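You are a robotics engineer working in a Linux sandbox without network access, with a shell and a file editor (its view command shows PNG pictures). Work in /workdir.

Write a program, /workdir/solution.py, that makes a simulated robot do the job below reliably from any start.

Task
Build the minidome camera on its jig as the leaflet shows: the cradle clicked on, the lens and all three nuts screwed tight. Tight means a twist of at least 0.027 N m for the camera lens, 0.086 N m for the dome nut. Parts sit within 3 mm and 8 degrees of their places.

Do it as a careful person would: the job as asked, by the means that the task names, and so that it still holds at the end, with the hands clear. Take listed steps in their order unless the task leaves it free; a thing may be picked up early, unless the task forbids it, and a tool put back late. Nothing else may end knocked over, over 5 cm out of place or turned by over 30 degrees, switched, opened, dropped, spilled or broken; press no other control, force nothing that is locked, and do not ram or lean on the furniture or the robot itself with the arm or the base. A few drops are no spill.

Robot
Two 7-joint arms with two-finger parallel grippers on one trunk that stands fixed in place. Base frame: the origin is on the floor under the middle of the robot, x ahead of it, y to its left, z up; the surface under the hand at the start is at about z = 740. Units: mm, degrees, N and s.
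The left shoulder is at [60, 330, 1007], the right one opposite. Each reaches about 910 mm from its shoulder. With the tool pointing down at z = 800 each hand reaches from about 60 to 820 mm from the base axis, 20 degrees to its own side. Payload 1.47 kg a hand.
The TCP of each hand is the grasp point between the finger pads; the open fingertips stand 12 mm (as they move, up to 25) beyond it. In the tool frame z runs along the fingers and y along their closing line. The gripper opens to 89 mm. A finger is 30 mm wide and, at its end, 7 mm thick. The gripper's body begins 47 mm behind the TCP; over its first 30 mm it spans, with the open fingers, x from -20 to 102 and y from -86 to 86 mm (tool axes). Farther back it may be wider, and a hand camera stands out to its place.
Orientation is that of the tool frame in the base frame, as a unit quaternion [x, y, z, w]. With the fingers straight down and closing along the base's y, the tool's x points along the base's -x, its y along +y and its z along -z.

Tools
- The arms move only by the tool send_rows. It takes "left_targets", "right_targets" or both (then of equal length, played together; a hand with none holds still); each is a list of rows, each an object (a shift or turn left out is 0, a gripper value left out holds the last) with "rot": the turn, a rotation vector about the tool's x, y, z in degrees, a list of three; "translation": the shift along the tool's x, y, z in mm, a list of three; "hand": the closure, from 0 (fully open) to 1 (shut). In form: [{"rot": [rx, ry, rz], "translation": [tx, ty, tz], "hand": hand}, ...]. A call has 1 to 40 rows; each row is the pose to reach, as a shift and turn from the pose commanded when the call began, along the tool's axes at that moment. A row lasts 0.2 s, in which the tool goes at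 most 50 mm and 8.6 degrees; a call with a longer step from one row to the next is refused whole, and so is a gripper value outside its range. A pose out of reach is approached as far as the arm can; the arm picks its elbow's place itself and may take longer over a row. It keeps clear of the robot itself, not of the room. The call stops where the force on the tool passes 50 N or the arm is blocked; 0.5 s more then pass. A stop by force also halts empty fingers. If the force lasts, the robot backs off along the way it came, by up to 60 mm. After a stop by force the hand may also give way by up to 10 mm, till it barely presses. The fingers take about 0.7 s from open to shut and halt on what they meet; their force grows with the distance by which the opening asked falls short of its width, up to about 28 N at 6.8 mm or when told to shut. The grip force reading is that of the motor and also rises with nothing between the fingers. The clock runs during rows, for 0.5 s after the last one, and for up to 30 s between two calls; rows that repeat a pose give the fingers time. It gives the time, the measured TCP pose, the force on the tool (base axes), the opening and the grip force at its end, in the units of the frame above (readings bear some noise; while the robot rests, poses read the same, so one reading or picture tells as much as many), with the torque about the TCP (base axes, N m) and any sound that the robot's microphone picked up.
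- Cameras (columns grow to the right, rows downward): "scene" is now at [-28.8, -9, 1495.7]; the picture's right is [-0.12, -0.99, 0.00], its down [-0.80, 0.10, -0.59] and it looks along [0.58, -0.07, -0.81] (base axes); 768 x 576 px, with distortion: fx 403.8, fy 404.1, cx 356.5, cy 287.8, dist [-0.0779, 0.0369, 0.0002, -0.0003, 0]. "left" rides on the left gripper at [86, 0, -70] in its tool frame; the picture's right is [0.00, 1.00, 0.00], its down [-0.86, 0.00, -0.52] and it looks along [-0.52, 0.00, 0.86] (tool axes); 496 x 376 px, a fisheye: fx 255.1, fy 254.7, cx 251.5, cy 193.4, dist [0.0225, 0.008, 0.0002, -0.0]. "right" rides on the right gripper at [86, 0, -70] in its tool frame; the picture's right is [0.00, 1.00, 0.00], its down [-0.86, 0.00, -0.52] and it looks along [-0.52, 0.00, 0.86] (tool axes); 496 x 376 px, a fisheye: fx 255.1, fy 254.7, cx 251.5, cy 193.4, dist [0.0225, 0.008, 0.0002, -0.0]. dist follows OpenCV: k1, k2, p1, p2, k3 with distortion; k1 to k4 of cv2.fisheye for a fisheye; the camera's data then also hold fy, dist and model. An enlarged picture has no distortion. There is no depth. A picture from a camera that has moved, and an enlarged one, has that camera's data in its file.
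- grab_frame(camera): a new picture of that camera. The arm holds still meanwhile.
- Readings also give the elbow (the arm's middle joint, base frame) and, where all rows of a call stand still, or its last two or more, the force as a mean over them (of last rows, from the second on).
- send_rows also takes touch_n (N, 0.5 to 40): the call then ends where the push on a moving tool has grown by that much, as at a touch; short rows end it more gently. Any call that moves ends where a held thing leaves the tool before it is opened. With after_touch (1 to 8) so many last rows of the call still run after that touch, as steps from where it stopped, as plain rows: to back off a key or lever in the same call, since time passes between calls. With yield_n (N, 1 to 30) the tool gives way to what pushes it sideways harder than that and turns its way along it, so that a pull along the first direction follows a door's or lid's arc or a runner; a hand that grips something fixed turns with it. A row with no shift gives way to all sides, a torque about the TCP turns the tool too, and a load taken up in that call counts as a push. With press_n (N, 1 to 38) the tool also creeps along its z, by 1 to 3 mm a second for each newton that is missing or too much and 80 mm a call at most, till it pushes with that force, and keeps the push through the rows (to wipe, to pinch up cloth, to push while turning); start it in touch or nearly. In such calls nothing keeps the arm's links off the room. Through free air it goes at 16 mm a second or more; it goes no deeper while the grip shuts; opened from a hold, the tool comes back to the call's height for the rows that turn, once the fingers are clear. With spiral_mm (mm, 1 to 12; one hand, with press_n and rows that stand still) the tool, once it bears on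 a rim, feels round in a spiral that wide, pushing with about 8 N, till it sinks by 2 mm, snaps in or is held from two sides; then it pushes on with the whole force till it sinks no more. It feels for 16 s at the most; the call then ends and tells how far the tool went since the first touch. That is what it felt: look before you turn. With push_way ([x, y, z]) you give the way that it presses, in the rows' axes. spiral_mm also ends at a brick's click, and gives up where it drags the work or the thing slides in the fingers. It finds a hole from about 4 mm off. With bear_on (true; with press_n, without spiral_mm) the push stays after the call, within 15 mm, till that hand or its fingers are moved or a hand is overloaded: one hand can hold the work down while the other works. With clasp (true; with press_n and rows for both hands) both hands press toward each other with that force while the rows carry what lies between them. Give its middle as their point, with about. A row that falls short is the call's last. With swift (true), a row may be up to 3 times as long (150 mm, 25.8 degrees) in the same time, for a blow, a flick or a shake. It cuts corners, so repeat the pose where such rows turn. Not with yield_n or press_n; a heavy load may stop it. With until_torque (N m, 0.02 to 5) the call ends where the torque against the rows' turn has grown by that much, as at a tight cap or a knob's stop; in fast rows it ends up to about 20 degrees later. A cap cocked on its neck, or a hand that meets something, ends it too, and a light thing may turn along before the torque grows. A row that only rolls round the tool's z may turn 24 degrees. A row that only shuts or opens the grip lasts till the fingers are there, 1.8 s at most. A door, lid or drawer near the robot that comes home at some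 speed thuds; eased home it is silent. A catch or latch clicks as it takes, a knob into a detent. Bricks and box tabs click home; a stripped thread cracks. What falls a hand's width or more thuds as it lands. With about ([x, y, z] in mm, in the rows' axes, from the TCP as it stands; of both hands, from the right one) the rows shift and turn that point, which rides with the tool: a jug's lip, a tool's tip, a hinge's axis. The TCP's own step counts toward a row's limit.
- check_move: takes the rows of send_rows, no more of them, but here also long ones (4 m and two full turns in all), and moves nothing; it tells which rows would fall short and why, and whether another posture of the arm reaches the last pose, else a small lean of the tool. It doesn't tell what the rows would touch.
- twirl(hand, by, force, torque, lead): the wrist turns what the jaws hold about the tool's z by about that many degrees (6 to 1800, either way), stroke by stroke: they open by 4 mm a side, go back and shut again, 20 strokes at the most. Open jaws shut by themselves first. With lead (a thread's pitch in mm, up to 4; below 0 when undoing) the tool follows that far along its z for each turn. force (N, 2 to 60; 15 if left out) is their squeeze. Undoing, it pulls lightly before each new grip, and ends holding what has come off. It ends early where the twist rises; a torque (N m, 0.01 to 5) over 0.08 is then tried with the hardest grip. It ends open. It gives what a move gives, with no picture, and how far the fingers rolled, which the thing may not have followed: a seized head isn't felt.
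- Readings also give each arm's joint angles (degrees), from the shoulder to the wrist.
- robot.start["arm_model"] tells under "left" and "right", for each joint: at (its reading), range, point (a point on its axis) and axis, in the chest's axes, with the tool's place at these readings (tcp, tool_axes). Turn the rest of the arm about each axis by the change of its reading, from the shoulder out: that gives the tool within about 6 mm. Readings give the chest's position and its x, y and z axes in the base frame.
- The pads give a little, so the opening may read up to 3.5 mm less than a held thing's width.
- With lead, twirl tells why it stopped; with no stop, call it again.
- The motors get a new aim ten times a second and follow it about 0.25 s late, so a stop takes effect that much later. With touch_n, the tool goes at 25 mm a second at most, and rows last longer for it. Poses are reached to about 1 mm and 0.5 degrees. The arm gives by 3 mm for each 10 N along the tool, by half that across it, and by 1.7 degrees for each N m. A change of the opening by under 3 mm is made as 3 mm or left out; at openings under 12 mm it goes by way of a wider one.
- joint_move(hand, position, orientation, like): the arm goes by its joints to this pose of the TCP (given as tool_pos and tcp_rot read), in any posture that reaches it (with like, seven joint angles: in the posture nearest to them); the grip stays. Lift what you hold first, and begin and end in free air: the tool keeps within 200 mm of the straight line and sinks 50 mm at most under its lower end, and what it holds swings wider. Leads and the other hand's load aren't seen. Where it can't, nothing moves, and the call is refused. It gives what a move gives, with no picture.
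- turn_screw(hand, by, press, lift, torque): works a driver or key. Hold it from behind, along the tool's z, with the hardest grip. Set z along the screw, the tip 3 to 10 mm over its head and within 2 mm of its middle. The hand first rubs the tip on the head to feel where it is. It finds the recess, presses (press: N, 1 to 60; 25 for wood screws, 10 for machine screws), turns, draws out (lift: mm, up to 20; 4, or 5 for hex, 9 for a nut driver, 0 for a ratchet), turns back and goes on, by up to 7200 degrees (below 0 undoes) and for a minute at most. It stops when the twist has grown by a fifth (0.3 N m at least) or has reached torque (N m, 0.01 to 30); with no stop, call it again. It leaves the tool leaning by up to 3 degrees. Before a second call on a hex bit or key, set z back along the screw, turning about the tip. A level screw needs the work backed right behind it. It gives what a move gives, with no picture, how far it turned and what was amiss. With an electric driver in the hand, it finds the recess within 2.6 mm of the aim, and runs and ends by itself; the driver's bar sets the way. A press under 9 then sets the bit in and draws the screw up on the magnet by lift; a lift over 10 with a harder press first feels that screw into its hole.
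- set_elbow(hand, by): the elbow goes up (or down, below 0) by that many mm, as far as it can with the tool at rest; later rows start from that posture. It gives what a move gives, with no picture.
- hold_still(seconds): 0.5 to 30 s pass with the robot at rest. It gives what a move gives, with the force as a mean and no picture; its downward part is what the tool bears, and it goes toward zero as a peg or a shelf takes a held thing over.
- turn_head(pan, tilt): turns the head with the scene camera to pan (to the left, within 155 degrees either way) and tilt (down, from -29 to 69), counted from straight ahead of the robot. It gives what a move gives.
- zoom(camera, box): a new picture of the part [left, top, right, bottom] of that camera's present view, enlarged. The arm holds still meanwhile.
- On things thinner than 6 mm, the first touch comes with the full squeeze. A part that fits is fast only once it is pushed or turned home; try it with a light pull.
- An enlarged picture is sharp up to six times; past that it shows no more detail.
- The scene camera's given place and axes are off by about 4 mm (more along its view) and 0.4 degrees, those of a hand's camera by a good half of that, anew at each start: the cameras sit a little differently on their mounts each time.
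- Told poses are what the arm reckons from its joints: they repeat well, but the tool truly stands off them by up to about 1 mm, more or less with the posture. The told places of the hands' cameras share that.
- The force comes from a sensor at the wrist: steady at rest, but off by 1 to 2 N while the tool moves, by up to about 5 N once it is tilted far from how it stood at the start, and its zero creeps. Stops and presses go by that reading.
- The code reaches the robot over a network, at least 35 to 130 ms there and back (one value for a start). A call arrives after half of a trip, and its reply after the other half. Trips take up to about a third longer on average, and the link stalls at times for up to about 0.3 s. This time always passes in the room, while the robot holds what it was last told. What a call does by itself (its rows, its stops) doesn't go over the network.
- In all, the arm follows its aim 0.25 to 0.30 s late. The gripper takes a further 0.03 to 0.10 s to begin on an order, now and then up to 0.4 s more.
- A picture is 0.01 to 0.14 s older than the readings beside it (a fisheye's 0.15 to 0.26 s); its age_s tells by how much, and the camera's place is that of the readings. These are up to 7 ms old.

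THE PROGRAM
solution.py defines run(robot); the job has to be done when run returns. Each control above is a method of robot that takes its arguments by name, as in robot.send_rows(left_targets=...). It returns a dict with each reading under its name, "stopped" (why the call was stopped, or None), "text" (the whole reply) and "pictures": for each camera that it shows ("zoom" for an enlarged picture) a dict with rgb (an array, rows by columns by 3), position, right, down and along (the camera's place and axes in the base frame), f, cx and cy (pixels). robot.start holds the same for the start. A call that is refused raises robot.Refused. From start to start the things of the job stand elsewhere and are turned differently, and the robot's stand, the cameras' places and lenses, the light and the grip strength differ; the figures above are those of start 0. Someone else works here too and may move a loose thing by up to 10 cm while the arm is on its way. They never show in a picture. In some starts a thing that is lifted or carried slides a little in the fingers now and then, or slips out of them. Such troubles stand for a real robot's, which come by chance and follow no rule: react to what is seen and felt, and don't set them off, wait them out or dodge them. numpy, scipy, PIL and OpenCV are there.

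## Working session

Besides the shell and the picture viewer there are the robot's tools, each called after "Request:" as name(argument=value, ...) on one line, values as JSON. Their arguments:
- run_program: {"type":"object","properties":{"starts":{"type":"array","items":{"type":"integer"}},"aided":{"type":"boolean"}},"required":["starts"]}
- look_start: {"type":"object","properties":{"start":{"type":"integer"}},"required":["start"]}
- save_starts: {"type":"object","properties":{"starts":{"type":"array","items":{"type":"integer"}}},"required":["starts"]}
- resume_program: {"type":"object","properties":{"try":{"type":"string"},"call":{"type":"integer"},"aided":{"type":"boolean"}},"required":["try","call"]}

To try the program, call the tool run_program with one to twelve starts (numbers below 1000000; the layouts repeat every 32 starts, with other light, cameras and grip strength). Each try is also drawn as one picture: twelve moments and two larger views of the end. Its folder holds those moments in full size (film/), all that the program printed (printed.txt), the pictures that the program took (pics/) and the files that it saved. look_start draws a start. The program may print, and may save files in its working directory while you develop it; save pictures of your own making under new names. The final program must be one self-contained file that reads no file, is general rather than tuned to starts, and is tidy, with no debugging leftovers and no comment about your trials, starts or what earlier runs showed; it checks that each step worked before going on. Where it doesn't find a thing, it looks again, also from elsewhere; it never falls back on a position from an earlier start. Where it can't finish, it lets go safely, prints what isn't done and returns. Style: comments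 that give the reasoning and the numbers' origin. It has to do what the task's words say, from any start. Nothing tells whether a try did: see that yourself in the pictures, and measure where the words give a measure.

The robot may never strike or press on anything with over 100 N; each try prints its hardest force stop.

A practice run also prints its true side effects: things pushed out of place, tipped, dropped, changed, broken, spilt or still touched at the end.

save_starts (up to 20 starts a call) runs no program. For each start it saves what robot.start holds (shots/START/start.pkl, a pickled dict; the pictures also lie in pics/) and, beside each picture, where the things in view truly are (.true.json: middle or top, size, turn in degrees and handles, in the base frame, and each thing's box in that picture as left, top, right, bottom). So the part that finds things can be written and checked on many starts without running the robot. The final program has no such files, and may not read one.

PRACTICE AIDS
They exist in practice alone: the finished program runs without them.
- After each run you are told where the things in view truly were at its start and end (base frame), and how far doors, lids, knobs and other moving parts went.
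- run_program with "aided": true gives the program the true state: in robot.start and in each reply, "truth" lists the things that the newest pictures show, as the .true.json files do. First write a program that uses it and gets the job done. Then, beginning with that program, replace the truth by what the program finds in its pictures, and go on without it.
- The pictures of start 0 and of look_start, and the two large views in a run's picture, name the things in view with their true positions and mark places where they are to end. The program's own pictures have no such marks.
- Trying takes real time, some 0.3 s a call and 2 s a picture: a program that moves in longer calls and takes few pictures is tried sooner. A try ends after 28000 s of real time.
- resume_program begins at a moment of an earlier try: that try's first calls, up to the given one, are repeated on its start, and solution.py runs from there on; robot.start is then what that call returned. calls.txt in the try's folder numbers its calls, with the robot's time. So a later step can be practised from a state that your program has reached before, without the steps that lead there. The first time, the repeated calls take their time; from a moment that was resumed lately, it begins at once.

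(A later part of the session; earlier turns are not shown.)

```bash
cd /workdir; cat src/80_job.py
```

```text
# ---------------------------------------------------------------- the job

PARKED = {'right': shift(350, -305, 1180), 'left': shift(350, 330, 1180)}      # high, out of the head's view
TILTS = (0, 8, -8, 16, -16, 24, -24, 32, -32)       # a hand that leans reaches 4 mm farther for each degree
WHIMS = (0, 90, -90, 45, 140, -140, -45, 0)         # each new try at a step prefers another turn of the hand


class Job:
    def __init__(self, robot):
        self.robot, self.troubles = robot, (Trouble, robot.Refused)
        self.right, self.left = self.arms = Arm(robot, 'right'), Arm(robot, 'left')
        # The wall is not seen yet. It can be no nearer than the right arm reaches now, or when it hangs plain.
        links = self.right.chain.link_balls(self.right.joints)
        self.bench = Bench(min((links[:, 1] - links[:, 3]).min() - 1, self.right.chain.shoulder[1] - 150))
        self.correction = np.eye(4)       # from where the head's camera sees things to where they are
        self.stale = False                # things may have moved since the head last looked
        self.current = None               # the loose part being dealt with
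        self.whim = self.pan = 0

    # ------------------------------------------------------------ getting about

    def travel(self, arm, joints):
        route = self.bench.space().route(arm.chain, arm.joints, joints, arm.opening)
        if route is None:
            raise Trouble(f'no free way for the {arm.side} arm')
        arm.parked = False
        for posture in route:
            arm.jump(posture)

    def park(self, *arms):
        for arm in arms:
            if not arm.parked:
                self.travel(arm, arm.posture(PARKED[arm.side] @ turn(z=-90) @ DOWN))
                arm.parked = True

    def visit(self, arm, joints):
        self.park(*[other for other in self.arms if other is not arm])
        self.travel(arm, joints)

    def withdraw(self, arm):
        """Straight up, until the fingertips are above the finished camera (84 mm)."""
        if arm.aim[2, 3] < TABLE + 124:
            arm.go(raised(arm.aim, TABLE + 125 - arm.aim[2, 3]), rest=0)

    def nearest(self, place):
        return sorted(self.arms, key=lambda arm: norm(arm.chain.shoulder - place))

    def overlook(self, place, back):
        """Brings a hand to where its camera sees a place well. Returns its arm, or None if neither gets there."""
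        space = self.bench.space()
        ways = sorted((180, 90, -90), key=lambda way: abs(wrapped(way - 180 - self.whim)))
        for lean, arm, way in itertools.product((0, 20, 40), self.nearest(place), ways):
            tool = upright(place, bearing(arm.chain.shoulder, place)) @ turn(y=-lean) @ turn(z=way) @ DOWN
            for joints in space.postures(arm.chain, tool @ shift(z=-back), FULLY_OPEN):
                self.visit(arm, joints)
                arm.grip(FULLY_OPEN)
                return arm
        return None

    # ------------------------------------------------------------ getting ready

    def overview(self):
        """Enlarged pictures of the whole bench from the head."""
        self.park(self.left, self.right)
        self.robot.turn_head(pan=self.pan, tilt=50)
        whole = View(self.robot.grab_frame(camera='scene')['pictures']['scene'])
        windows = [whole.window(np.array([x, y, TABLE]), radius)
                   for x, radius in ((430, 185), (760, 200)) for y in (-480, -170, 140, 400)]
        views = [View(self.robot.zoom(camera='scene', box=window)['pictures']['zoom']) for window in windows]
        for view in views:
            view.pose = self.correction @ view.pose
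        return views

    def find_jig(self):
        """The head's camera is off by up to 2 cm on the bench; the hand's camera tells by how much, at the jig."""
        bench, arm = self.bench, self.right
        self.pan = -8 + self.whim / 10
        views = self.overview()
        survey = Survey(views)
        seen, support = survey.jig()
        if support < PRESENT:
            raise Trouble('the jig is not to be seen')
        bench.wall = survey.wall(seen)
        over = shift(seen[0, 3] - 110, seen[1, 3] + 30, TABLE + 200) @ turn(z=-30 - abs(self.whim) / 5) @ DOWN
        self.visit(arm, arm.posture(over))
        arm.calibrate()
        bench.jig, _, support = sight(arm.look(seen[:3, 3], 125), JIG, seen, 30, arm.hand_solids(), turns=(0,))
        if support < PRESENT:
            raise Trouble("the hand's camera does not make out the jig")
        self.correction = bench.jig @ inverse(seen)
        for view in views:
            view.pose = self.correction @ view.pose
        bench.take_stock(views)
        self.stale = False

    def feel_bench(self, arm):
        """Touches the bench near the jig: the heights that an arm reckons are off by up to a millimetre."""
        aim = self.bench.jig[:2, 3] + [-abs(self.whim), self.whim]
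        spot = min(self.bench.free_spots(arm, 20), key=lambda spot: norm(spot - aim))
        opening = 20.0
        on_bench = upright([*spot, TABLE + tip_depth(opening)], 180) @ DOWN
        self.visit(arm, arm.posture(raised(on_bench, BACK_OFF)))
        if not arm.calibrate():
            raise Trouble(f'the {arm.side} camera does not make out the fingers')
        arm.go(raised(on_bench, 25), opening, rest=0)
        arm.feel(raised(on_bench, 5), 3, mm=5)
        arm.feel(raised(on_bench, -4), 3)
        error = on_bench[2, 3] - arm.tool[2, 3]
        if abs(error) > 3:
            raise Trouble(f'the bench was felt {error:.1f} mm from where it should be')
        arm.level, arm.aim = arm.level + error, raised(arm.aim, error)
        self.withdraw(arm)

    # ------------------------------------------------------------ finding parts

    def examine(self, arm, thing, distance, rests=()):
        """Looks at a thing with the hand's camera. Returns whether it is within distance of its believed place."""
        view = arm.look(thing.middle(), thing.kind.radius + distance + 10)
        return thing.observe(view, distance, arm.hand_solids() + self.bench.blockers(thing.middle(), thing), rests)

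    def peer(self, thing):
        """Makes sure of a doubtful part, from close by. Returns whether it is there."""
        bench = self.bench
        bench.loose = [other for other in bench.loose if other.sure or other.kind is not thing.kind]
        arm = self.overlook(thing.pose[:3, 3], BACK_OFF + 30)
        if arm and self.examine(arm, thing, 40, bench.rests(thing)):
            thing.sure = True
            bench.loose = [thing] + [other for other in bench.loose
                                     if norm(other.middle() - thing.middle()) > (10 if other.sure else 20)]
            bench.map_fixtures()
        return thing.sure

    def whereabouts(self, kind):
        """Where a part may be: where one was lost, where the head saw it, and what only the hands' cameras see."""
        bench = self.bench
        yield from bench.in_the_way()
        seen = [thing for thing in bench.loose if thing.kind is kind and thing.sure]
        if len(seen) < ORDER[len(bench.built):].count(kind):      # a missing nut may well be in the way of the others
            for lead in [lead for lead in reversed(bench.leads) if lead.kind is kind][:3]:
                yield Thing(kind, lead.pose, sure=False, level=False)
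        yield from seen
        yield from bench.hints(kind, bench.survey)
        for place in itertools.product((450, 750), (-300, 0, 300), (TABLE,)):
            arm = self.overlook(np.array(place), 220)
            if arm:
                yield from bench.hints(kind, Survey([arm.look(np.array(place), 220)]))

    def find(self, kind):
        """The part to deal with next: one that is in the way on the jig, or else one of this kind."""
        if self.stale or not any(thing.kind is kind and thing.sure for thing in self.bench.loose):
            self.bench.take_stock(self.overview())
            self.stale = False
        for thing in self.whereabouts(kind):
            if thing.sure or self.peer(thing):
                return thing
        raise Trouble(f'the {kind.name} is nowhere to be seen')

    # ------------------------------------------------------------ taking and carrying

    def plan_to_seat(self, thing):
        kind, seat, space = thing.kind, self.bench.seat_of(thing.kind), self.bench.space(thing)
        goals = [seat @ turn(z=yaw) for yaw in range(0, 360, kind.period or 15)]
        # The fingers pass between the studs with the sealing ring, and stay beside the dome with a nut.
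        every = {SEAL: 60, NUT: 180}.get(kind)

        def suits(tool):
            return every is None or abs(wrapped(yaw_of(inverse(seat) @ tool @ DOWN), every)) < 8

        if not kind.period:
            thing.pose = thing.pose @ turn(z=yaw_of(seat) - yaw_of(thing.pose))
        for tilt, arm in itertools.product(TILTS[:{SEAL: 9, NUT: 7}.get(kind, 3)], self.arms):
            plan = best_plan(arm, space, thing, grasps(kind, tilt), goals, kind.guide + HOVER, self.whim, suits)
            if plan:
                return plan
        return None

    def errands(self, thing):
        """Pairs of holds and goals that put a part on a free spot, where the right hand can take it straight down."""
        kind, back = thing.kind, inverse(thing.pose)
        spots = [shift(*spot, TABLE) for spot in self.bench.free_spots(self.right, kind.radius, thing)
                 if norm(spot - thing.middle()[:2]) > 30]
        tilts = (*TILTS, 40, -40, 50, -50)
        if lean_of(thing.pose) < 45:
            goals = [spot @ turn(z=yaw_of(thing.pose) + yaw) for spot in spots for yaw in (0, 60, -60)]
            yield from ((holds(kind, tilt), goals) for tilt in tilts for holds in (grasps, makeshifts))
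            return

        def laid(footing, roll):
            pose = turn(y=-roll) @ inverse(footing) @ thing.pose
            pose = raised(pose, -carry(pose, kind.points)[:, 2].min())
            return [spot @ turn(z=heading) @ pose for spot in spots for heading in (0, 45, -45)]

        for footing in footings(thing):
            yield [back @ footing @ righting(thing)], laid(footing, min(lean_of(thing.pose), 70))
        # Where it cannot be righted, it is first carried as it lies to where a hand that leans away still reaches it.
        spots = [spot for spot in spots if norm(spot[:2, 3] - self.right.chain.shoulder[:2]) < 570]
        for tilt, footing in itertools.product(tilts, footings(thing)):
            tip = max(thing.middle()[2] - footing[2, 3] - 5, 1)
            yield [back @ footing @ hold for hold in pinches(kind, tip, SIDES, tilt)], laid(footing, 0)

    def plan_to_bench(self, thing):
        for lenience in (0.0, FINGER_MARGIN + 0.5):
            space = self.bench.space(thing, lenience)
            for holds, goals in self.errands(thing):
                for arm in self.nearest(thing.pose[:3, 3]):
                    plan = best_plan(arm, space, thing, holds, goals, 10.0, self.whim)
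                    if plan:
                        return plan
        self.bench.barred.clear()
        raise Trouble(f'no way to take the {thing.kind.name}')

    def take(self, thing, plan):
        """Looks twice on the way down, and grips. Returns False if what it sees calls for another plan."""
        arm, kind, bench = plan.arm, thing.kind, self.bench
        clear = kind.height - kind.tip      # that far back, the fingertips are above the part
        planned, level = thing.pose, thing.level
        self.visit(arm, plan.joints)
        arm.grip(gape(kind, plan.hold))
        for distance, back in ((16, clear + 8), (5, clear + 3)):
            if not self.examine(arm, thing, distance, bench.rests(thing)):
                raise Trouble(f'the {kind.name} is not where it was')
            space, at_part = bench.space(thing, plan.lenience + 1), thing.pose @ plan.hold
            if (thing.level != level or lean_of(inverse(planned) @ thing.pose) > 8 or bench.is_home(thing)
                    or space.finger_slack(at_part, gape(kind, plan.hold)) < 0
                    or not space.allows(arm.chain, arm.joints, errand(space, thing, plan.hold, plan.goal, plan.hover))):
                self.withdraw(arm)
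                bench.map_fixtures()
                return False
            arm.go(at_part @ shift(z=-back), rest=2 if distance > 5 else 0)
        arm.feel(at_part, 6, mm=4)
        if norm(gap(arm.tool, at_part)[:3]) > (1.5 if level else 3.5):
            bench.barred.append(at_part)
            raise Trouble(f'the fingers met something at the {kind.name}')
        if not level:       # then its height is less sure: close up to it, and feel down as far as its foot
            arm.grip(grips(kind, plan.hold)[0])
            arm.feel(at_part @ shift(z=kind.tip), 3)
        for _ in range(5):      # on the soft hood the fingers may stop a millimetre or two off what is asked
            arm.grip(*grips(kind, plan.hold))
            if kind is not HOOD or 0.3 < kind.span(plan.hold) - arm.opening < 2:
                break
        arm.load, thing.held = thing, inverse(arm.tool) @ thing.pose
        thing.held[1, 3] = inverse(plan.hold)[1, 3]      # the fingers have drawn it to their middle
        return True

    def move(self, arm, poses, **options):
        """Leads the load through poses."""
        thing = arm.load
        try:
            if arm.holds():
                arm.follow([pose @ inverse(thing.held) for pose in poses], **options)
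        finally:
            thing.pose = arm.tool @ thing.held
        if not arm.holds():
            raise Trouble(f'the fingers, at {arm.opening:.1f} mm, do not hold the {thing.kind.name}')

    def unhook(self, arm):
        """Slides the load clear of the jig's pegs. Where it sticks, a steady pull makes it creep; the grip bears 25 N."""
        thing = arm.load
        (way, distance), start = self.bench.way_out(thing), thing.pose[:2, 3]
        for _ in range(45):
            if (thing.pose[:2, 3] - start) @ way >= distance:
                break
            pull = shift(*3 * way, -1) if norm(arm.force) < 25 else shift()      # downward, or the fingers ride up
            self.move(arm, [pull @ arm.aim @ thing.held], rest=4)

    def bring(self, arm, end):
        thing = arm.load
        self.move(arm, carrying(self.bench.space(thing), thing, inverse(thing.held), end), rest=2)

    def lower(self, arm, goal, height):
        """Feels the load down to a height above its goal. Returns the height that it got to."""
        thing = arm.load
        arm.feel(raised(goal, height) @ inverse(thing.held))
        thing.pose = arm.tool @ thing.held
        return thing.pose[2, 3] - goal[2, 3]

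    def let_go(self, arm, thing):
        arm.grip(gape(thing.kind, inverse(thing.held)))
        arm.load = thing.held = None
        arm.go(raised(arm.aim, thing.kind.height - thing.kind.tip + 15), mm=15, rest=2)

    def set_down(self, arm):
        """Puts the load down at its haven."""
        thing = arm.load
        self.bring(arm, raised(thing.haven, 10))
        self.lower(arm, thing.haven, -3)
        thing.pose = thing.haven
        thing.sure = thing.level = lean_of(thing.haven) < 1      # let go at a slant, it will still tip or roll
        self.let_go(arm, thing)
        self.withdraw(arm)

    # ------------------------------------------------------------ putting parts together

    def align(self, arm, goal):
        """Sees the load and what takes it in one picture. Returns the goal anew."""
        thing, bench = arm.load, self.bench
        kind, hand = thing.kind, arm.hand_solids()
        view = arm.look(goal[:3, 3] + [0, 0, kind.guide + HOVER / 2 + kind.height / 3], kind.radius + 24)
        thing.pose, thing.level = arm.tool @ thing.held, True
        if not thing.observe(view, 5, hand) or lean_of(thing.pose) > 10:
            raise Trouble(f'the {kind.name} is not in the fingers as it was taken')
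        thing.held = inverse(arm.tool) @ thing.pose
        before = bench.seat_of(kind)
        under = None if kind is BASE else bench.under(kind)
        if under is None:
            pose, _, support = sight(view, JIG, bench.jig, 4, hand + bench.blockers(thing.middle()))
            bench.jig = pose if support > PRESENT else bench.jig
        else:
            solids, blockers = ((CLOSED, thing.solids()) if kind is NUT
                                else (under.kind.solids, bench.blockers(under.middle(), under)))
            pose, _, support = sight(view, solids, under.pose, 4, hand + blockers, (0,) if under.kind.period else None)
            under.pose = pose if support > PRESENT else under.pose
        return bench.seat_of(kind) @ inverse(before) @ goal

    def insert(self, arm, goal):
        """Feels the load down into its seat. If it stands on the rim, it looks again, and then tries round about."""
        thing = arm.load
        kind = thing.kind
        stop = max(kind.drop, kind.proud) + (1.0 if kind is LENS else 2.0)      # the lens has but 2 mm of lead-in
        around = [*polar(1.0, np.arange(0, 360, 90)).T, *polar(2.0, np.arange(0, 360, 60)).T]
        for number, offset in enumerate([(0, 0), (0, 0), *around]):
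            if number < 2:
                goal = self.align(arm, goal)
            aim = shift(*offset) @ goal
            self.move(arm, between(arm.aim @ thing.held, raised(aim, kind.guide + 3), mm=4))
            height = self.lower(arm, aim, kind.drop or -2)
            if kind is NUT and height < kind.proud - 3.5:
                raise Trouble('the dome nut meets no thread, as if it were upside down')
            if height < stop:
                break
            self.move(arm, between(thing.pose, raised(aim, kind.guide + (3 if number else HOVER)), mm=5), rest=2)
        else:
            raise Trouble(f'the {kind.name} does not go in')
        arm.load = None       # from here on it stays where it is, whatever happens
        if kind.thread:
            arm.go(raised(arm.aim @ thing.held, -0.5) @ turn(z=-FIRST_TURN) @ inverse(thing.held))
        self.let_go(arm, thing)
        thing.pose, thing.level = raised(aim, kind.proud), True
        if not self.examine(arm, thing, 4):
            raise Trouble(f'the {kind.name} is not where it was put')
        self.withdraw(arm)

    def mount(self, kind):
        """Puts a part in its place. One that is out of reach for that, askew or in the way goes to the bench first."""
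        for _ in range(10):
            thing = self.current = self.find(kind)
            if self.bench.is_home(thing):
                self.bench.build_in(thing)
                self.current = None
                return thing
            to_seat = thing.kind is kind and thing.level and self.plan_to_seat(thing)
            plan = to_seat or self.plan_to_bench(thing)
            if not self.take(thing, plan):
                continue
            thing.haven = thing.pose if to_seat else plan.goal
            if to_seat:
                self.bring(plan.arm, raised(plan.goal, plan.hover))
                self.insert(plan.arm, plan.goal)
            else:
                self.unhook(plan.arm)
                self.set_down(plan.arm)
        raise Trouble(f'the {kind.name} does not get to its place')

    def stand_by(self, thing, home, holds, opening, swings):
        """Brings the fingers just above a built-in part and sights it. holds gives the hand's poses for a tilt."""
        space = self.bench.space(thing)
        for tilt, arm, swing in itertools.product(TILTS[:7], self.arms, swings):
            stance = best_stance(arm, space, home, holds(tilt), opening, swing, self.whim)
            if stance:
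                self.visit(arm, stance.joints)
                arm.go(raised(home @ stance.hold, 24), opening, rest=2)
                self.inspect(arm, thing)
                home[:2, 3] = thing.pose[:2, 3]
                return stance
        raise Trouble(f'no way to get at the {thing.kind.name}')

    def inspect(self, arm, thing):
        """Sights a built-in part. Returns whether it is as high as it should be, and level."""
        believed = thing.pose.copy()
        there = self.examine(arm, thing, 4)
        believed[:2, 3], as_believed = thing.pose[:2, 3], thing.level
        thing.pose, thing.level = believed, True
        if not there:
            raise Trouble(f'the {thing.kind.name} is not in its place')
        return as_believed

    def home_of(self, thing):
        return raised(thing.pose, self.bench.jig[2, 3] + thing.kind.seat - thing.pose[2, 3])

    def click(self, cradle):
        """Presses the cradle's rim with the fingertips; in the grip it would slide before it snaps, at about 22 N."""
        opening, home = 21.3, self.home_of(cradle)      # that opening puts the middle of each fingertip on the rim
        stance = self.stand_by(cradle, home, lambda tilt: [pinch(opening, CRADLE.height, way, tilt) for way in SIDES],
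                               opening, swings=(0,))
        arm, on_rim = stance.arm, home @ stance.hold
        arm.go(raised(on_rim, 7), rest=0)
        arm.feel(raised(on_rim, -2), 3, mm=2)
        press = {'push_way': (-on_rim[2, :3]).round(3).tolist()}
        for force in (26, 35):
            arm.follow([arm.aim], rest=9, press_n=force, yield_n=2, **press)
            snapped = 'snap' in arm.heard
            if snapped:
                break
        for force in (14, 2):      # eased off, as the wrist would otherwise spring sideways
            with contextlib.suppress(Trouble):      # fingers that come off the rim may report a lost load
                arm.follow([arm.aim], rest=6, press_n=force, yield_n=1, **press)
        proud = arm.tool[2, 3] - on_rim[2, 3]
        self.withdraw(arm)
        if not snapped and proud > CRADLE.proud / 2:
            raise Trouble('the sensor cradle has not clicked on')
        cradle.pose = home

    def screw(self, thing, tight):
        """Runs a lens or nut down and, if asked, tightens it."""
        kind, home = thing.kind, self.home_of(thing)

        def holds(tilt):
            if kind is LENS:
                return grasps(kind, tilt)
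            # Set 4 mm outward, the turning fingers keep clear of the dome.
            return [shift(4) @ pinch(kind.width, kind.tip, way, tilt) for way in (0, 180)]

        stance = self.stand_by(thing, home, holds, kind.width + AJAR, kind.thread.swings)
        arm, strokes = stance.arm, Strokes(stance, thing, home)
        arm.feel(strokes.tool(0), 6, mm=4)
        if norm(gap(arm.tool, strokes.tool(0))[:3]) > 1.5:
            raise Trouble(f'the fingers met something at the {kind.name}')
        # The count is spent first: strokes that are cut short must not be made twice.
        blind, thing.free_turn, thing.pose = thing.free_turn, 0, raised(home, 0.3)
        strokes.run_down(blind)
        if tight:
            strokes.tighten()
        arm.play(strokes.arc(0, strokes.ajar, step=25.1), swift=True)
        arm.go(raised(arm.aim, 24), rest=2)
        if tight and not self.inspect(arm, thing):
            raise Trouble(f'the {kind.name} is tight but not home')
        self.withdraw(arm)

    # ------------------------------------------------------------ the whole of it

    def recover(self):
        """Frees the hands: a load goes back to where it can lie, and the fingers open and rise."""
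        self.stale = True
        if self.current:
            self.bench.leads.append(Thing(self.current.kind, self.current.pose))
            self.current = None
        for arm in self.arms:
            if arm.holds():
                self.set_down(arm)
            elif not arm.parked:
                self.release(arm)

    def release(self, arm):
        arm.grip(min(arm.opening + AJAR, FULLY_OPEN))
        arm.load = None
        self.withdraw(arm)

    def persist(self, step, *details):
        """Carries out a step, and after any trouble frees the hands and begins it anew."""
        for number, whim in enumerate(WHIMS * 2):
            self.whim = whim
            try:
                if number:
                    self.recover()
                return step(*details)
            except self.troubles as trouble:
                print('Trouble:', trouble)
        raise Trouble('no further way to try')

    def build(self, to_do):
        """Follows the leaflet, striking each step off the list when it is done."""
        self.persist(self.find_jig)
        for arm in self.arms:
            self.persist(self.feel_bench, arm)
        for kind in ORDER:
            thing = self.persist(self.mount, kind)
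            if kind is CRADLE:
                self.persist(self.click, thing)
            if kind.thread:
                # A nut tightened alone would lever the cover up, so all three are only run down at first.
                self.persist(self.screw, thing, kind is LENS)
            to_do.pop(0)
        # Each nut presses the cover down and so eases the others; a round takes up about a tenth of the one before.
        for nut in self.bench.built[-3:] * 3:
            self.persist(self.screw, nut, True)
        to_do.pop(0)

    def leave(self):
        """Takes the hands away; what one still holds is put down, at its haven or else straight below."""
        with contextlib.suppress(*self.troubles):
            self.recover()
        for arm in self.arms:
            with contextlib.suppress(*self.troubles):
                if arm.holds():
                    arm.feel(raised(arm.aim, TABLE - arm.aim[2, 3]), mm=4)
                    self.release(arm)
            with contextlib.suppress(*self.troubles):
                self.park(arm)


def run(robot):
    job = Job(robot)
    to_do = [f'the {kind.name}' for kind in ORDER] + ['tightening the nuts']
    try:
        job.build(to_do)
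    except Trouble as trouble:
        print('Stopped:', trouble)
    finally:
        job.leave()
        print('Not done: ' + ', '.join(to_do) if to_do else 'The camera is built.')
```

```bash
cd /workdir; cat src/40_view.py src/45_survey.py
```

```text
# ---------------------------------------------------------------- pictures and model fitting

def camera_pose(picture):
    pose = np.eye(4)
    pose[:3] = np.column_stack([picture[key] for key in ('right', 'down', 'along', 'position')])
    pose[:3, :3] = Rotation.from_matrix(pose[:3, :3]).as_matrix()
    return pose


class View:
    """One picture with the camera that took it."""

    def __init__(self, picture):
        self.rgb = picture['rgb']
        self.pose = camera_pose(picture)
        self.focus = np.array([picture['f'], picture.get('fy', picture['f'])])
        self.centre = np.array([picture['cx'], picture['cy']])
        self.model, self.dist = picture.get('model'), picture.get('dist')
        self.size = np.array(self.rgb.shape[1::-1])
        self.smooth = cv2.GaussianBlur(self.rgb.astype(np.float32), (0, 0), 0.9)
        # Most of any picture is plain surface, so its median slope is the slope that grain alone gives.
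        self.grain = float(np.median(np.linalg.norm(self.smooth[2:] - self.smooth[:-2], axis=2))) / 2
        self.silhouettes = False       # set where only the outline of black, convex shapes is to be used

    @property
    def eye(self):
        return self.pose[:3, 3]

    def project(self, points, pose=None):
        local = carry(inverse(self.pose if pose is None else pose), np.atleast_2d(points))
        flat = local[:, :2] / np.maximum(local[:, 2:], 1e-3)
        if self.model == 'fisheye':
            off = np.hypot(*local[:, :2].T)[:, None] + 1e-9
            angle = np.arctan2(off, local[:, 2:])
            flat = local[:, :2] / off * angle * np.polyval([*self.dist[::-1], 1], angle ** 2)
        elif self.model:
            flat *= np.polyval([self.dist[4], self.dist[1], self.dist[0], 1], (flat ** 2).sum(axis=1))[:, None]
        return flat * self.focus + self.centre

    def shows(self, pixels, margin=0):
        return np.all((pixels >= margin) & (pixels <= self.size - 1 - margin), axis=1)

    def window(self, point, radius, pose=None):
        """The box of pixels round a ball, moved to lie within the picture."""
        pose = self.pose if pose is None else pose
        half = np.clip(radius / norm(point - pose[:3, 3]) * self.focus[0], self.size[1] / 12, self.size[1] / 2 - 1)
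        middle = np.clip(self.project(point, pose)[0], half, self.size - 1 - half)
        return [int(round(edge)) for edge in (*middle - half, *middle + half)]

    def scale(self, point):
        """Pixels per mm at a point."""
        return self.focus[0] / carry(inverse(self.pose), point)[2]

    def sample(self, pixels):
        """Colours at a rows x columns x 2 array of pixel positions."""
        pixels = pixels.astype(np.float32)
        return cv2.remap(self.smooth, pixels[..., 0], pixels[..., 1], cv2.INTER_LINEAR,
                         borderMode=cv2.BORDER_REPLICATE)


class Trace:
    """The visible edges of a shape in one view, each with the image edge that lies next to it."""

    def __init__(self, view, solids, pose, blockers=(), pixels_apart=5.0):
        self.view = view
        back = inverse(pose)
        spacing = pixels_apart / view.scale(pose[:3, 3])
        self.points, self.directions = visible_edges(solids, carry(back, view.eye), spacing, moved(blockers, back))
        toward = carry(back, view.eye) - self.points
        end_on = np.abs((toward * self.directions).sum(axis=1)) > 0.95 * np.linalg.norm(toward, axis=1)
        shown = view.shows(view.project(carry(pose, self.points)), 4) & ~end_on
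        self.points, self.directions = self.points[shown], self.directions[shown]
        self.lay(pose)
        if view.silhouettes:
            mask = np.zeros(view.size[::-1], np.uint8)
            for solid in moved(solids, pose) + list(blockers):
                cv2.fillConvexPoly(mask, cv2.convexHull(np.round(view.project(outline([solid]))).astype(np.int32)), 1)
            sides = [np.round(self.pixels + side * self.across).astype(int) for side in (-2, 2)]
            outer = ~np.all([mask[side[:, 1], side[:, 0]] for side in sides], axis=0)
            self.points, self.directions = self.points[outer], self.directions[outer]
            self.lay(pose)

    def lay(self, pose):
        self.pixels = self.view.project(carry(pose, self.points))
        along = self.view.project(carry(pose, self.points + 0.1 * self.directions)) - self.pixels
        self.along = along / (np.linalg.norm(along, axis=1, keepdims=True) + 1e-9)
        self.across = self.along[:, ::-1] * [1, -1]

    def match(self, pose, reach):
        """Looks across each edge for a step in colour, preferring clear steps that lie near."""
        self.lay(pose)
        if not len(self.points):
            self.offset, self.weight, self.found = np.zeros(0), np.zeros(0), self.pixels
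            return
        half = int(np.ceil(reach)) + 2
        offsets = np.arange(-half, half + 1)
        grid = self.pixels[:, None] + offsets[:, None] * self.across[:, None]
        strip = sum(self.view.sample(grid + side * self.along[:, None]) for side in (-1.5, 0.0, 1.5)) / 3
        slope = np.linalg.norm(strip[:, 2:] - strip[:, :-2], axis=2) / 2
        left, middle, right = slope[:, :-2], slope[:, 1:-1], slope[:, 2:]
        peak = (middle > left) & (middle >= right) & (middle > 2.5 * self.view.grain)
        where = offsets[2:-2] + 0.5 * (right - left) / np.maximum(2 * middle - left - right, 1e-6) * peak
        clear = middle / (middle + 6 * self.view.grain) * peak
        best = np.arange(len(where)), np.argmax(clear * np.exp(-(where / reach) ** 2), axis=1)
        self.offset, self.weight = where[best], clear[best]
        self.found = self.pixels + self.offset[:, None] * self.across

    def misses(self, pose, camera=None):
        """Distances in pixels from the matched image edges to the shape's edges at another pose."""
        return ((self.view.project(carry(pose, self.points), camera) - self.found) * self.across).sum(axis=1)

    def support(self):
        """The share of the edges that lie on an image edge."""
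        return float(np.mean((self.weight > 0) & (np.abs(self.offset) < 1.2))) if len(self.points) else 0.0


def adjust(traces, misses, spread, reach):
    """One robust Gauss-Newton step for misses(step), held to zero by the prior spread of each unknown."""
    spread = np.array(spread, float)
    free = np.nonzero(spread)[0]
    miss = misses(np.zeros(len(spread)))
    slopes = np.column_stack([(misses(0.01 * np.eye(len(spread))[k]) - miss) / 0.01 for k in free])
    clear = np.concatenate([trace.weight for trace in traces])
    step = np.zeros(len(free))
    for _ in range(4):
        weight = clear / (1 + ((miss + slopes @ step) / (0.35 * reach)) ** 2) ** 2
        information = slopes.T @ (slopes * weight[:, None]) + np.diag(spread[free] ** -2.0)
        step = -np.linalg.solve(information, slopes.T @ (weight * miss))
    whole = np.zeros(len(spread))
    whole[free] = step
    return whole


def fit(view, solids, pose, spread, blockers=(), reaches=(5, 3, 2, 1.5)):
    """Draws a shape onto the image's edges. Returns its pose and the share of edges that agree."""
    for reach in reaches:
        trace = Trace(view, solids, pose, blockers)
        if len(trace.points) < 12:
            return pose, 0.0
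        for _ in range(3):
            trace.match(pose, reach)
            pose = nudged(pose, adjust([trace], lambda step: trace.misses(nudged(pose, step)), spread, reach))
    trace.match(pose, reaches[-1])
    return pose, trace.support()


def search(view, solids, poses, distance, blockers=(), keep=1):
    """Slides each pose level by up to distance, scoring the slopes across its edges. Returns the best few."""
    place = poses[0][:3, 3]
    shrink = min(1.0, 2.5 / view.scale(place))      # 2.5 px a mm is fine enough to start a fit from
    per_mm = (view.project(place + np.eye(3)[:2]) - view.project(place)).T * shrink
    half = int(distance * np.linalg.norm(per_mm, 2)) + 1
    traces = [Trace(view, solids, pose, blockers, pixels_apart=4 / shrink) for pose in poses]
    spots = [np.round((trace.pixels + 0.5) * shrink - 0.5).astype(int) for trace in traces]
    if not len(np.vstack(spots)):
        return []
    small = cv2.resize(view.smooth, None, fx=shrink, fy=shrink, interpolation=cv2.INTER_AREA)
    low, high = np.vstack(spots).min(axis=0), np.vstack(spots).max(axis=0) + 2 * half + 1
    small = cv2.copyMakeBorder(small, *[half] * 4, cv2.BORDER_REPLICATE)[low[1]:high[1], low[0]:high[0]]
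    slope_x, slope_y = cv2.Sobel(small, -1, 1, 0) / 8, cv2.Sobel(small, -1, 0, 1) / 8
    layers = []
    for cosine, sine in polar(1, np.arange(12) * 15.0).T.astype(np.float32):
        across = np.linalg.norm(cosine * slope_x + sine * slope_y, axis=2)
        along = np.linalg.norm(cosine * slope_y - sine * slope_x, axis=2)
        lined_up = np.maximum(across - 1.5 * along, 0)
        layers.append(cv2.GaussianBlur(lined_up / (lined_up + 10 * view.grain), (0, 0), 1.0))
    moves = np.stack(np.meshgrid(*[np.arange(-half, half + 1)] * 2), axis=-1) @ np.linalg.inv(per_mm).T
    allowed = np.linalg.norm(moves, axis=2) <= distance
    found = []
    for pose, trace, pixels in zip(poses, traces, spots):
        bins = np.round(np.degrees(np.arctan2(trace.across[:, 1], trace.across[:, 0])) / 15).astype(int) % 12
        score = np.zeros(allowed.shape, np.float32)
        for (column, row), k in zip(pixels - low, bins):
            score += layers[k][row:row + 2 * half + 1, column:column + 2 * half + 1]
        peaks = (score == cv2.dilate(score, np.ones((5, 5)))) & allowed
        for k in np.argsort(-score[peaks])[:keep]:
            found.append((-score[peaks][k] / max(len(bins), 12), len(found), shift(*moves[peaks][k]) @ pose))
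    return [pose for _, _, pose in sorted(found)[:keep]]


def locate(view, solids, poses, distance, spread, blockers=(), keep=3):
    """Search, then fit. Returns the best pose and the share of its edges that agree with the picture."""
    fits = [fit(view, solids, pose, spread, blockers) for pose in search(view, solids, poses, distance, blockers, keep)]
    return max(fits, key=lambda found: found[1], default=(poses[0], 0.0))


def slid(view, pose, point, rise):
    """The pose slid along the line of sight to a point, until it is higher by rise."""
    along = point - view.eye
    return shift(*(along * rise / along[2])) @ pose


def sight(view, solids, pose, distance, blockers, turns=None):
    """Locates a shape that should stand level at the height of pose; turns are the yaws to try, unless it's round.

    A camera is surest of direction and least sure of distance. So the distance is left free in the fit, and the
    shape is then slid along the line of sight back to its known height. Returns that pose, the pose as it was
    fitted, and the share of its edges that agree.
    """
    found, support = locate(view, solids, [pose @ turn(z=yaw) for yaw in turns or (0,)], distance,
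                            [3, 3, 2, 0, 0, 3 if turns else 0], blockers)
    if not support:
        return pose, pose, 0.0
    seen = carry(found, Trace(view, solids, found, blockers).points).mean(axis=0)
    return slid(view, found, seen, pose[2, 3] - found[2, 3]), found, support


# ---------------------------------------------------------------- the bench from above

TABLE = 740.0
MAP_CORNER, MAP_SIZE = np.array([270.0, -660.0]), (740, 1200)      # all that the arms can reach, 1 mm a cell
# Colours as logarithms of (brightness, red over green, blue over green), each relative to the wood around,
# which takes out the light and the camera's cast.
COLOURS = {'wood': [(0.1, 0, 0), (-0.3, 0, 0), (-0.6, 0, 0), (0.25, -0.1, 0.02)],
           'pale': [(0.2, -0.15, 0.2), (-0.2, -0.14, 0.22)], 'slate': [(-0.7, -0.19, 0.35)],
           'black': [(-1.5, -0.1, 0.2), (-1.1, -0.08, 0.17)], 'blue': [(-0.7, -0.7, 0.95)],
           'green': [(-0.5, -0.9, -0.2)], 'red': [(-1.2, 0.65, 0.25), (-0.6, 0.5, 0.2)],
           'brass': [(-0.7, 0.2, -1.0)], 'brown': [(-0.5, 0.19, -0.06), (-1.1, 0.22, -0.05)]}
# What each part shows from above: the colours that join into its patch, and that patch's usual area in mm2.
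PATCHES = {BASE: (('pale',), 6500), COVER: (('pale',), 4600), SEAL: (('blue',), 1400), BOARD: (('green',), 1100),
           INFRARED: (('red',), 1100), NUT: (('brass',), 340), CRADLE: (('slate', 'black'), 1200),
           BLOCK: (('pale', 'slate', 'black', 'blue'), 600), HOOD: (('slate', 'black'), 580),
           LENS: (('slate', 'black', 'blue'), 330)}
LEVEL = [3, 3, 0, 0, 0, 3]       # spread for fitting a thing that stands level at a known height


def disc(radius):
    return cv2.getStructuringElement(cv2.MORPH_ELLIPSE, (2 * radius + 1,) * 2)


def log_colour(rgb):
    red, green, blue = np.log(rgb + 4).transpose(2, 0, 1)
    return np.dstack([green, red - green, blue - green])


def classify(colour):
    """The name of the nearest colour, for each pixel."""
    weight = np.float32([0.3, 1, 0.8])       # brightness varies most, with the slope of a face and with shade
    misses = [np.min([(((colour - np.float32(one)) * weight) ** 2).sum(axis=2) for one in some], axis=0)
              for some in COLOURS.values()]
    return np.array(list(COLOURS))[np.argmin(misses, axis=0)]


def stencil_of(view, kind):
    """The view in black and white: 100 where it has a part's colours. Most of it is taken to be wood or jig."""
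    colour = log_colour(view.smooth)
    mask = np.isin(classify(colour - np.median(colour, axis=(0, 1))), PATCHES[kind][0])
    if kind is NUT:      # where brass glares, its colour is washed out
        mask |= view.smooth[..., 0] > 245
    mask = cv2.morphologyEx(np.dstack([mask] * 3).astype(np.float32), cv2.MORPH_CLOSE, disc(2))
    stencil = copy.copy(view)
    stencil.smooth, stencil.grain = cv2.GaussianBlur(100 * mask, (0, 0), 2), 1.0
    return stencil


class Survey:
    """Pictures laid side by side on the bench top (rows along x, columns along y) and sorted by colour."""

    def __init__(self, views):
        self.views = views
        cells = np.indices(MAP_SIZE).reshape(2, -1).T + MAP_CORNER
        points = np.c_[cells, np.full(len(cells), TABLE + 6)]
        self.rgb, inset = np.zeros((*MAP_SIZE, 3), np.float32), np.zeros(MAP_SIZE)
        for view in views:
            pixels = view.project(points).reshape(*MAP_SIZE, 2)
            within = np.minimum(pixels, view.size - 1 - pixels).min(axis=2)
            self.rgb[within > inset] = view.sample(pixels)[within > inset]
            inset = np.maximum(inset, within)
        self.rgb[inset == 0] = np.median(self.rgb[inset > 0], axis=0)
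        colour = log_colour(self.rgb)
        # Wood is what most of the bench shows: first take it from the whole, then from 6 cm around each cell.
        self.classes = classify(colour - np.median(colour[inset > 0], axis=0))
        wood = self.mask('wood').astype(np.float32)[..., None] + 1e-3
        near = ndimage.gaussian_filter(np.dstack([colour * wood, wood])[::10, ::10], (6, 6, 0))
        self.classes = classify(colour - cv2.resize(near[..., :3] / near[..., 3:], MAP_SIZE[::-1]))

    def mask(self, *names):
        return np.isin(self.classes, names).astype(np.uint8)

    def patches(self, names, area):
        """Middles of the patches of these colours with about that area; fringes under 3 mm wide are dropped."""
        mask = cv2.morphologyEx(self.mask(*names), cv2.MORPH_OPEN, disc(1))
        _, _, stats, middles = cv2.connectedComponentsWithStats(cv2.morphologyEx(mask, cv2.MORPH_CLOSE, disc(2)))
        return [middle[::-1] + MAP_CORNER for middle, size in zip(middles[1:], stats[1:, cv2.CC_STAT_AREA])
                if 0.45 < size / area < 1.9]

    def view_of(self, point):
        return max(self.views, key=lambda view: np.minimum(view.project(point), view.size - view.project(point)).min())

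    def jig(self):
        """The jig's pose and how well it fits; its pegs tell which way it faces."""
        found = [(None, 0.0)]
        for middle in self.patches(('brown',), 24000):
            place = np.r_[middle, TABLE + JIG_HEIGHT]
            poses = [upright(place, yaw) for yaw in range(0, 360, 5)]
            found.append(locate(self.view_of(place), JIG, poses, 30, LEVEL, keep=4))
        return max(found, key=lambda one: one[1])

    def wall(self, jig):
        """The y at which the bench meets the side wall: the sharpest step from dark to light right of the jig."""
        profile = np.log(np.median(self.rgb[:500, :int(jig[1, 3] - MAP_CORNER[1]) - 150, 1], axis=0) + 4)
        step = profile[6:] - profile[:-6]
        return MAP_CORNER[1] + (np.argmax(step) + 3 if step.max() > 0.1 else 0)

    def cover(self, solids, pose):
        """The cells that a shape hides, with 6 mm to spare."""
        eye, points = self.view_of(pose[:3, 3]).eye, carry(pose, outline(solids))
        cells = (eye + (points - eye) * (TABLE + 6 - eye[2]) / (points[:, 2:] - eye[2]))[:, :2] - MAP_CORNER
        mask = np.zeros(MAP_SIZE, np.uint8)
        cv2.fillConvexPoly(mask, cv2.convexHull(cells[:, ::-1].astype(np.int32)), 1)
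        return cv2.dilate(mask, disc(6)) > 0

    def clutter(self, known):
        """Cells with something on them that is not wood and not known; lone specks are dropped."""
        return cv2.morphologyEx((1 - self.mask('wood')) * ~known, cv2.MORPH_OPEN, disc(1)) > 0

    def sightings(self, kind, taken, jig):
        """Poses that a kind of part could have outside the taken cells, each with how well it fits, the best first."""
        found = []
        for middle in self.patches(*PATCHES[kind]):
            if taken[cell(middle)]:
                continue
            view = self.view_of(np.r_[middle, TABLE])
            on_jig = inside_any(JIG[:1], carry(inverse(jig), [[*middle, TABLE + 6]]))[0]
            foot = TABLE + (JIG_HEIGHT if on_jig else RACK_HEIGHT if kind is SEAL else 0)
            # A patch's middle is the middle of the part's body, seen at a slant.
            place = slid(view, shift(*middle), [*middle, TABLE + 6], foot + min(kind.height / 2, 10) - TABLE - 6)
            poses = [upright([*place[:2, 3], foot], yaw) for yaw in np.arange(0, kind.period or 1, 7.5)]
            found.append(locate(view, kind.solids, poses, 4 + kind.radius / 3, LEVEL))
        return sorted(found, key=lambda one: -one[1])


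def cell(place):
    """The map's row and column under a place."""
    return tuple(np.clip(place[:2] - MAP_CORNER, 0, np.array(MAP_SIZE) - 1).astype(int))


def wider_than(mask, width, gaps):
    """The parts of a mask that are at least this wide, once its gaps of up to twice that size are closed."""
    closed = ndimage.distance_transform_edt(ndimage.distance_transform_edt(~mask) <= gaps) > gaps
    core = ndimage.distance_transform_edt(ndimage.binary_fill_holes(closed)) > width / 2
    return ndimage.distance_transform_edt(~core) <= width / 2 + 2 if core.any() else core
```

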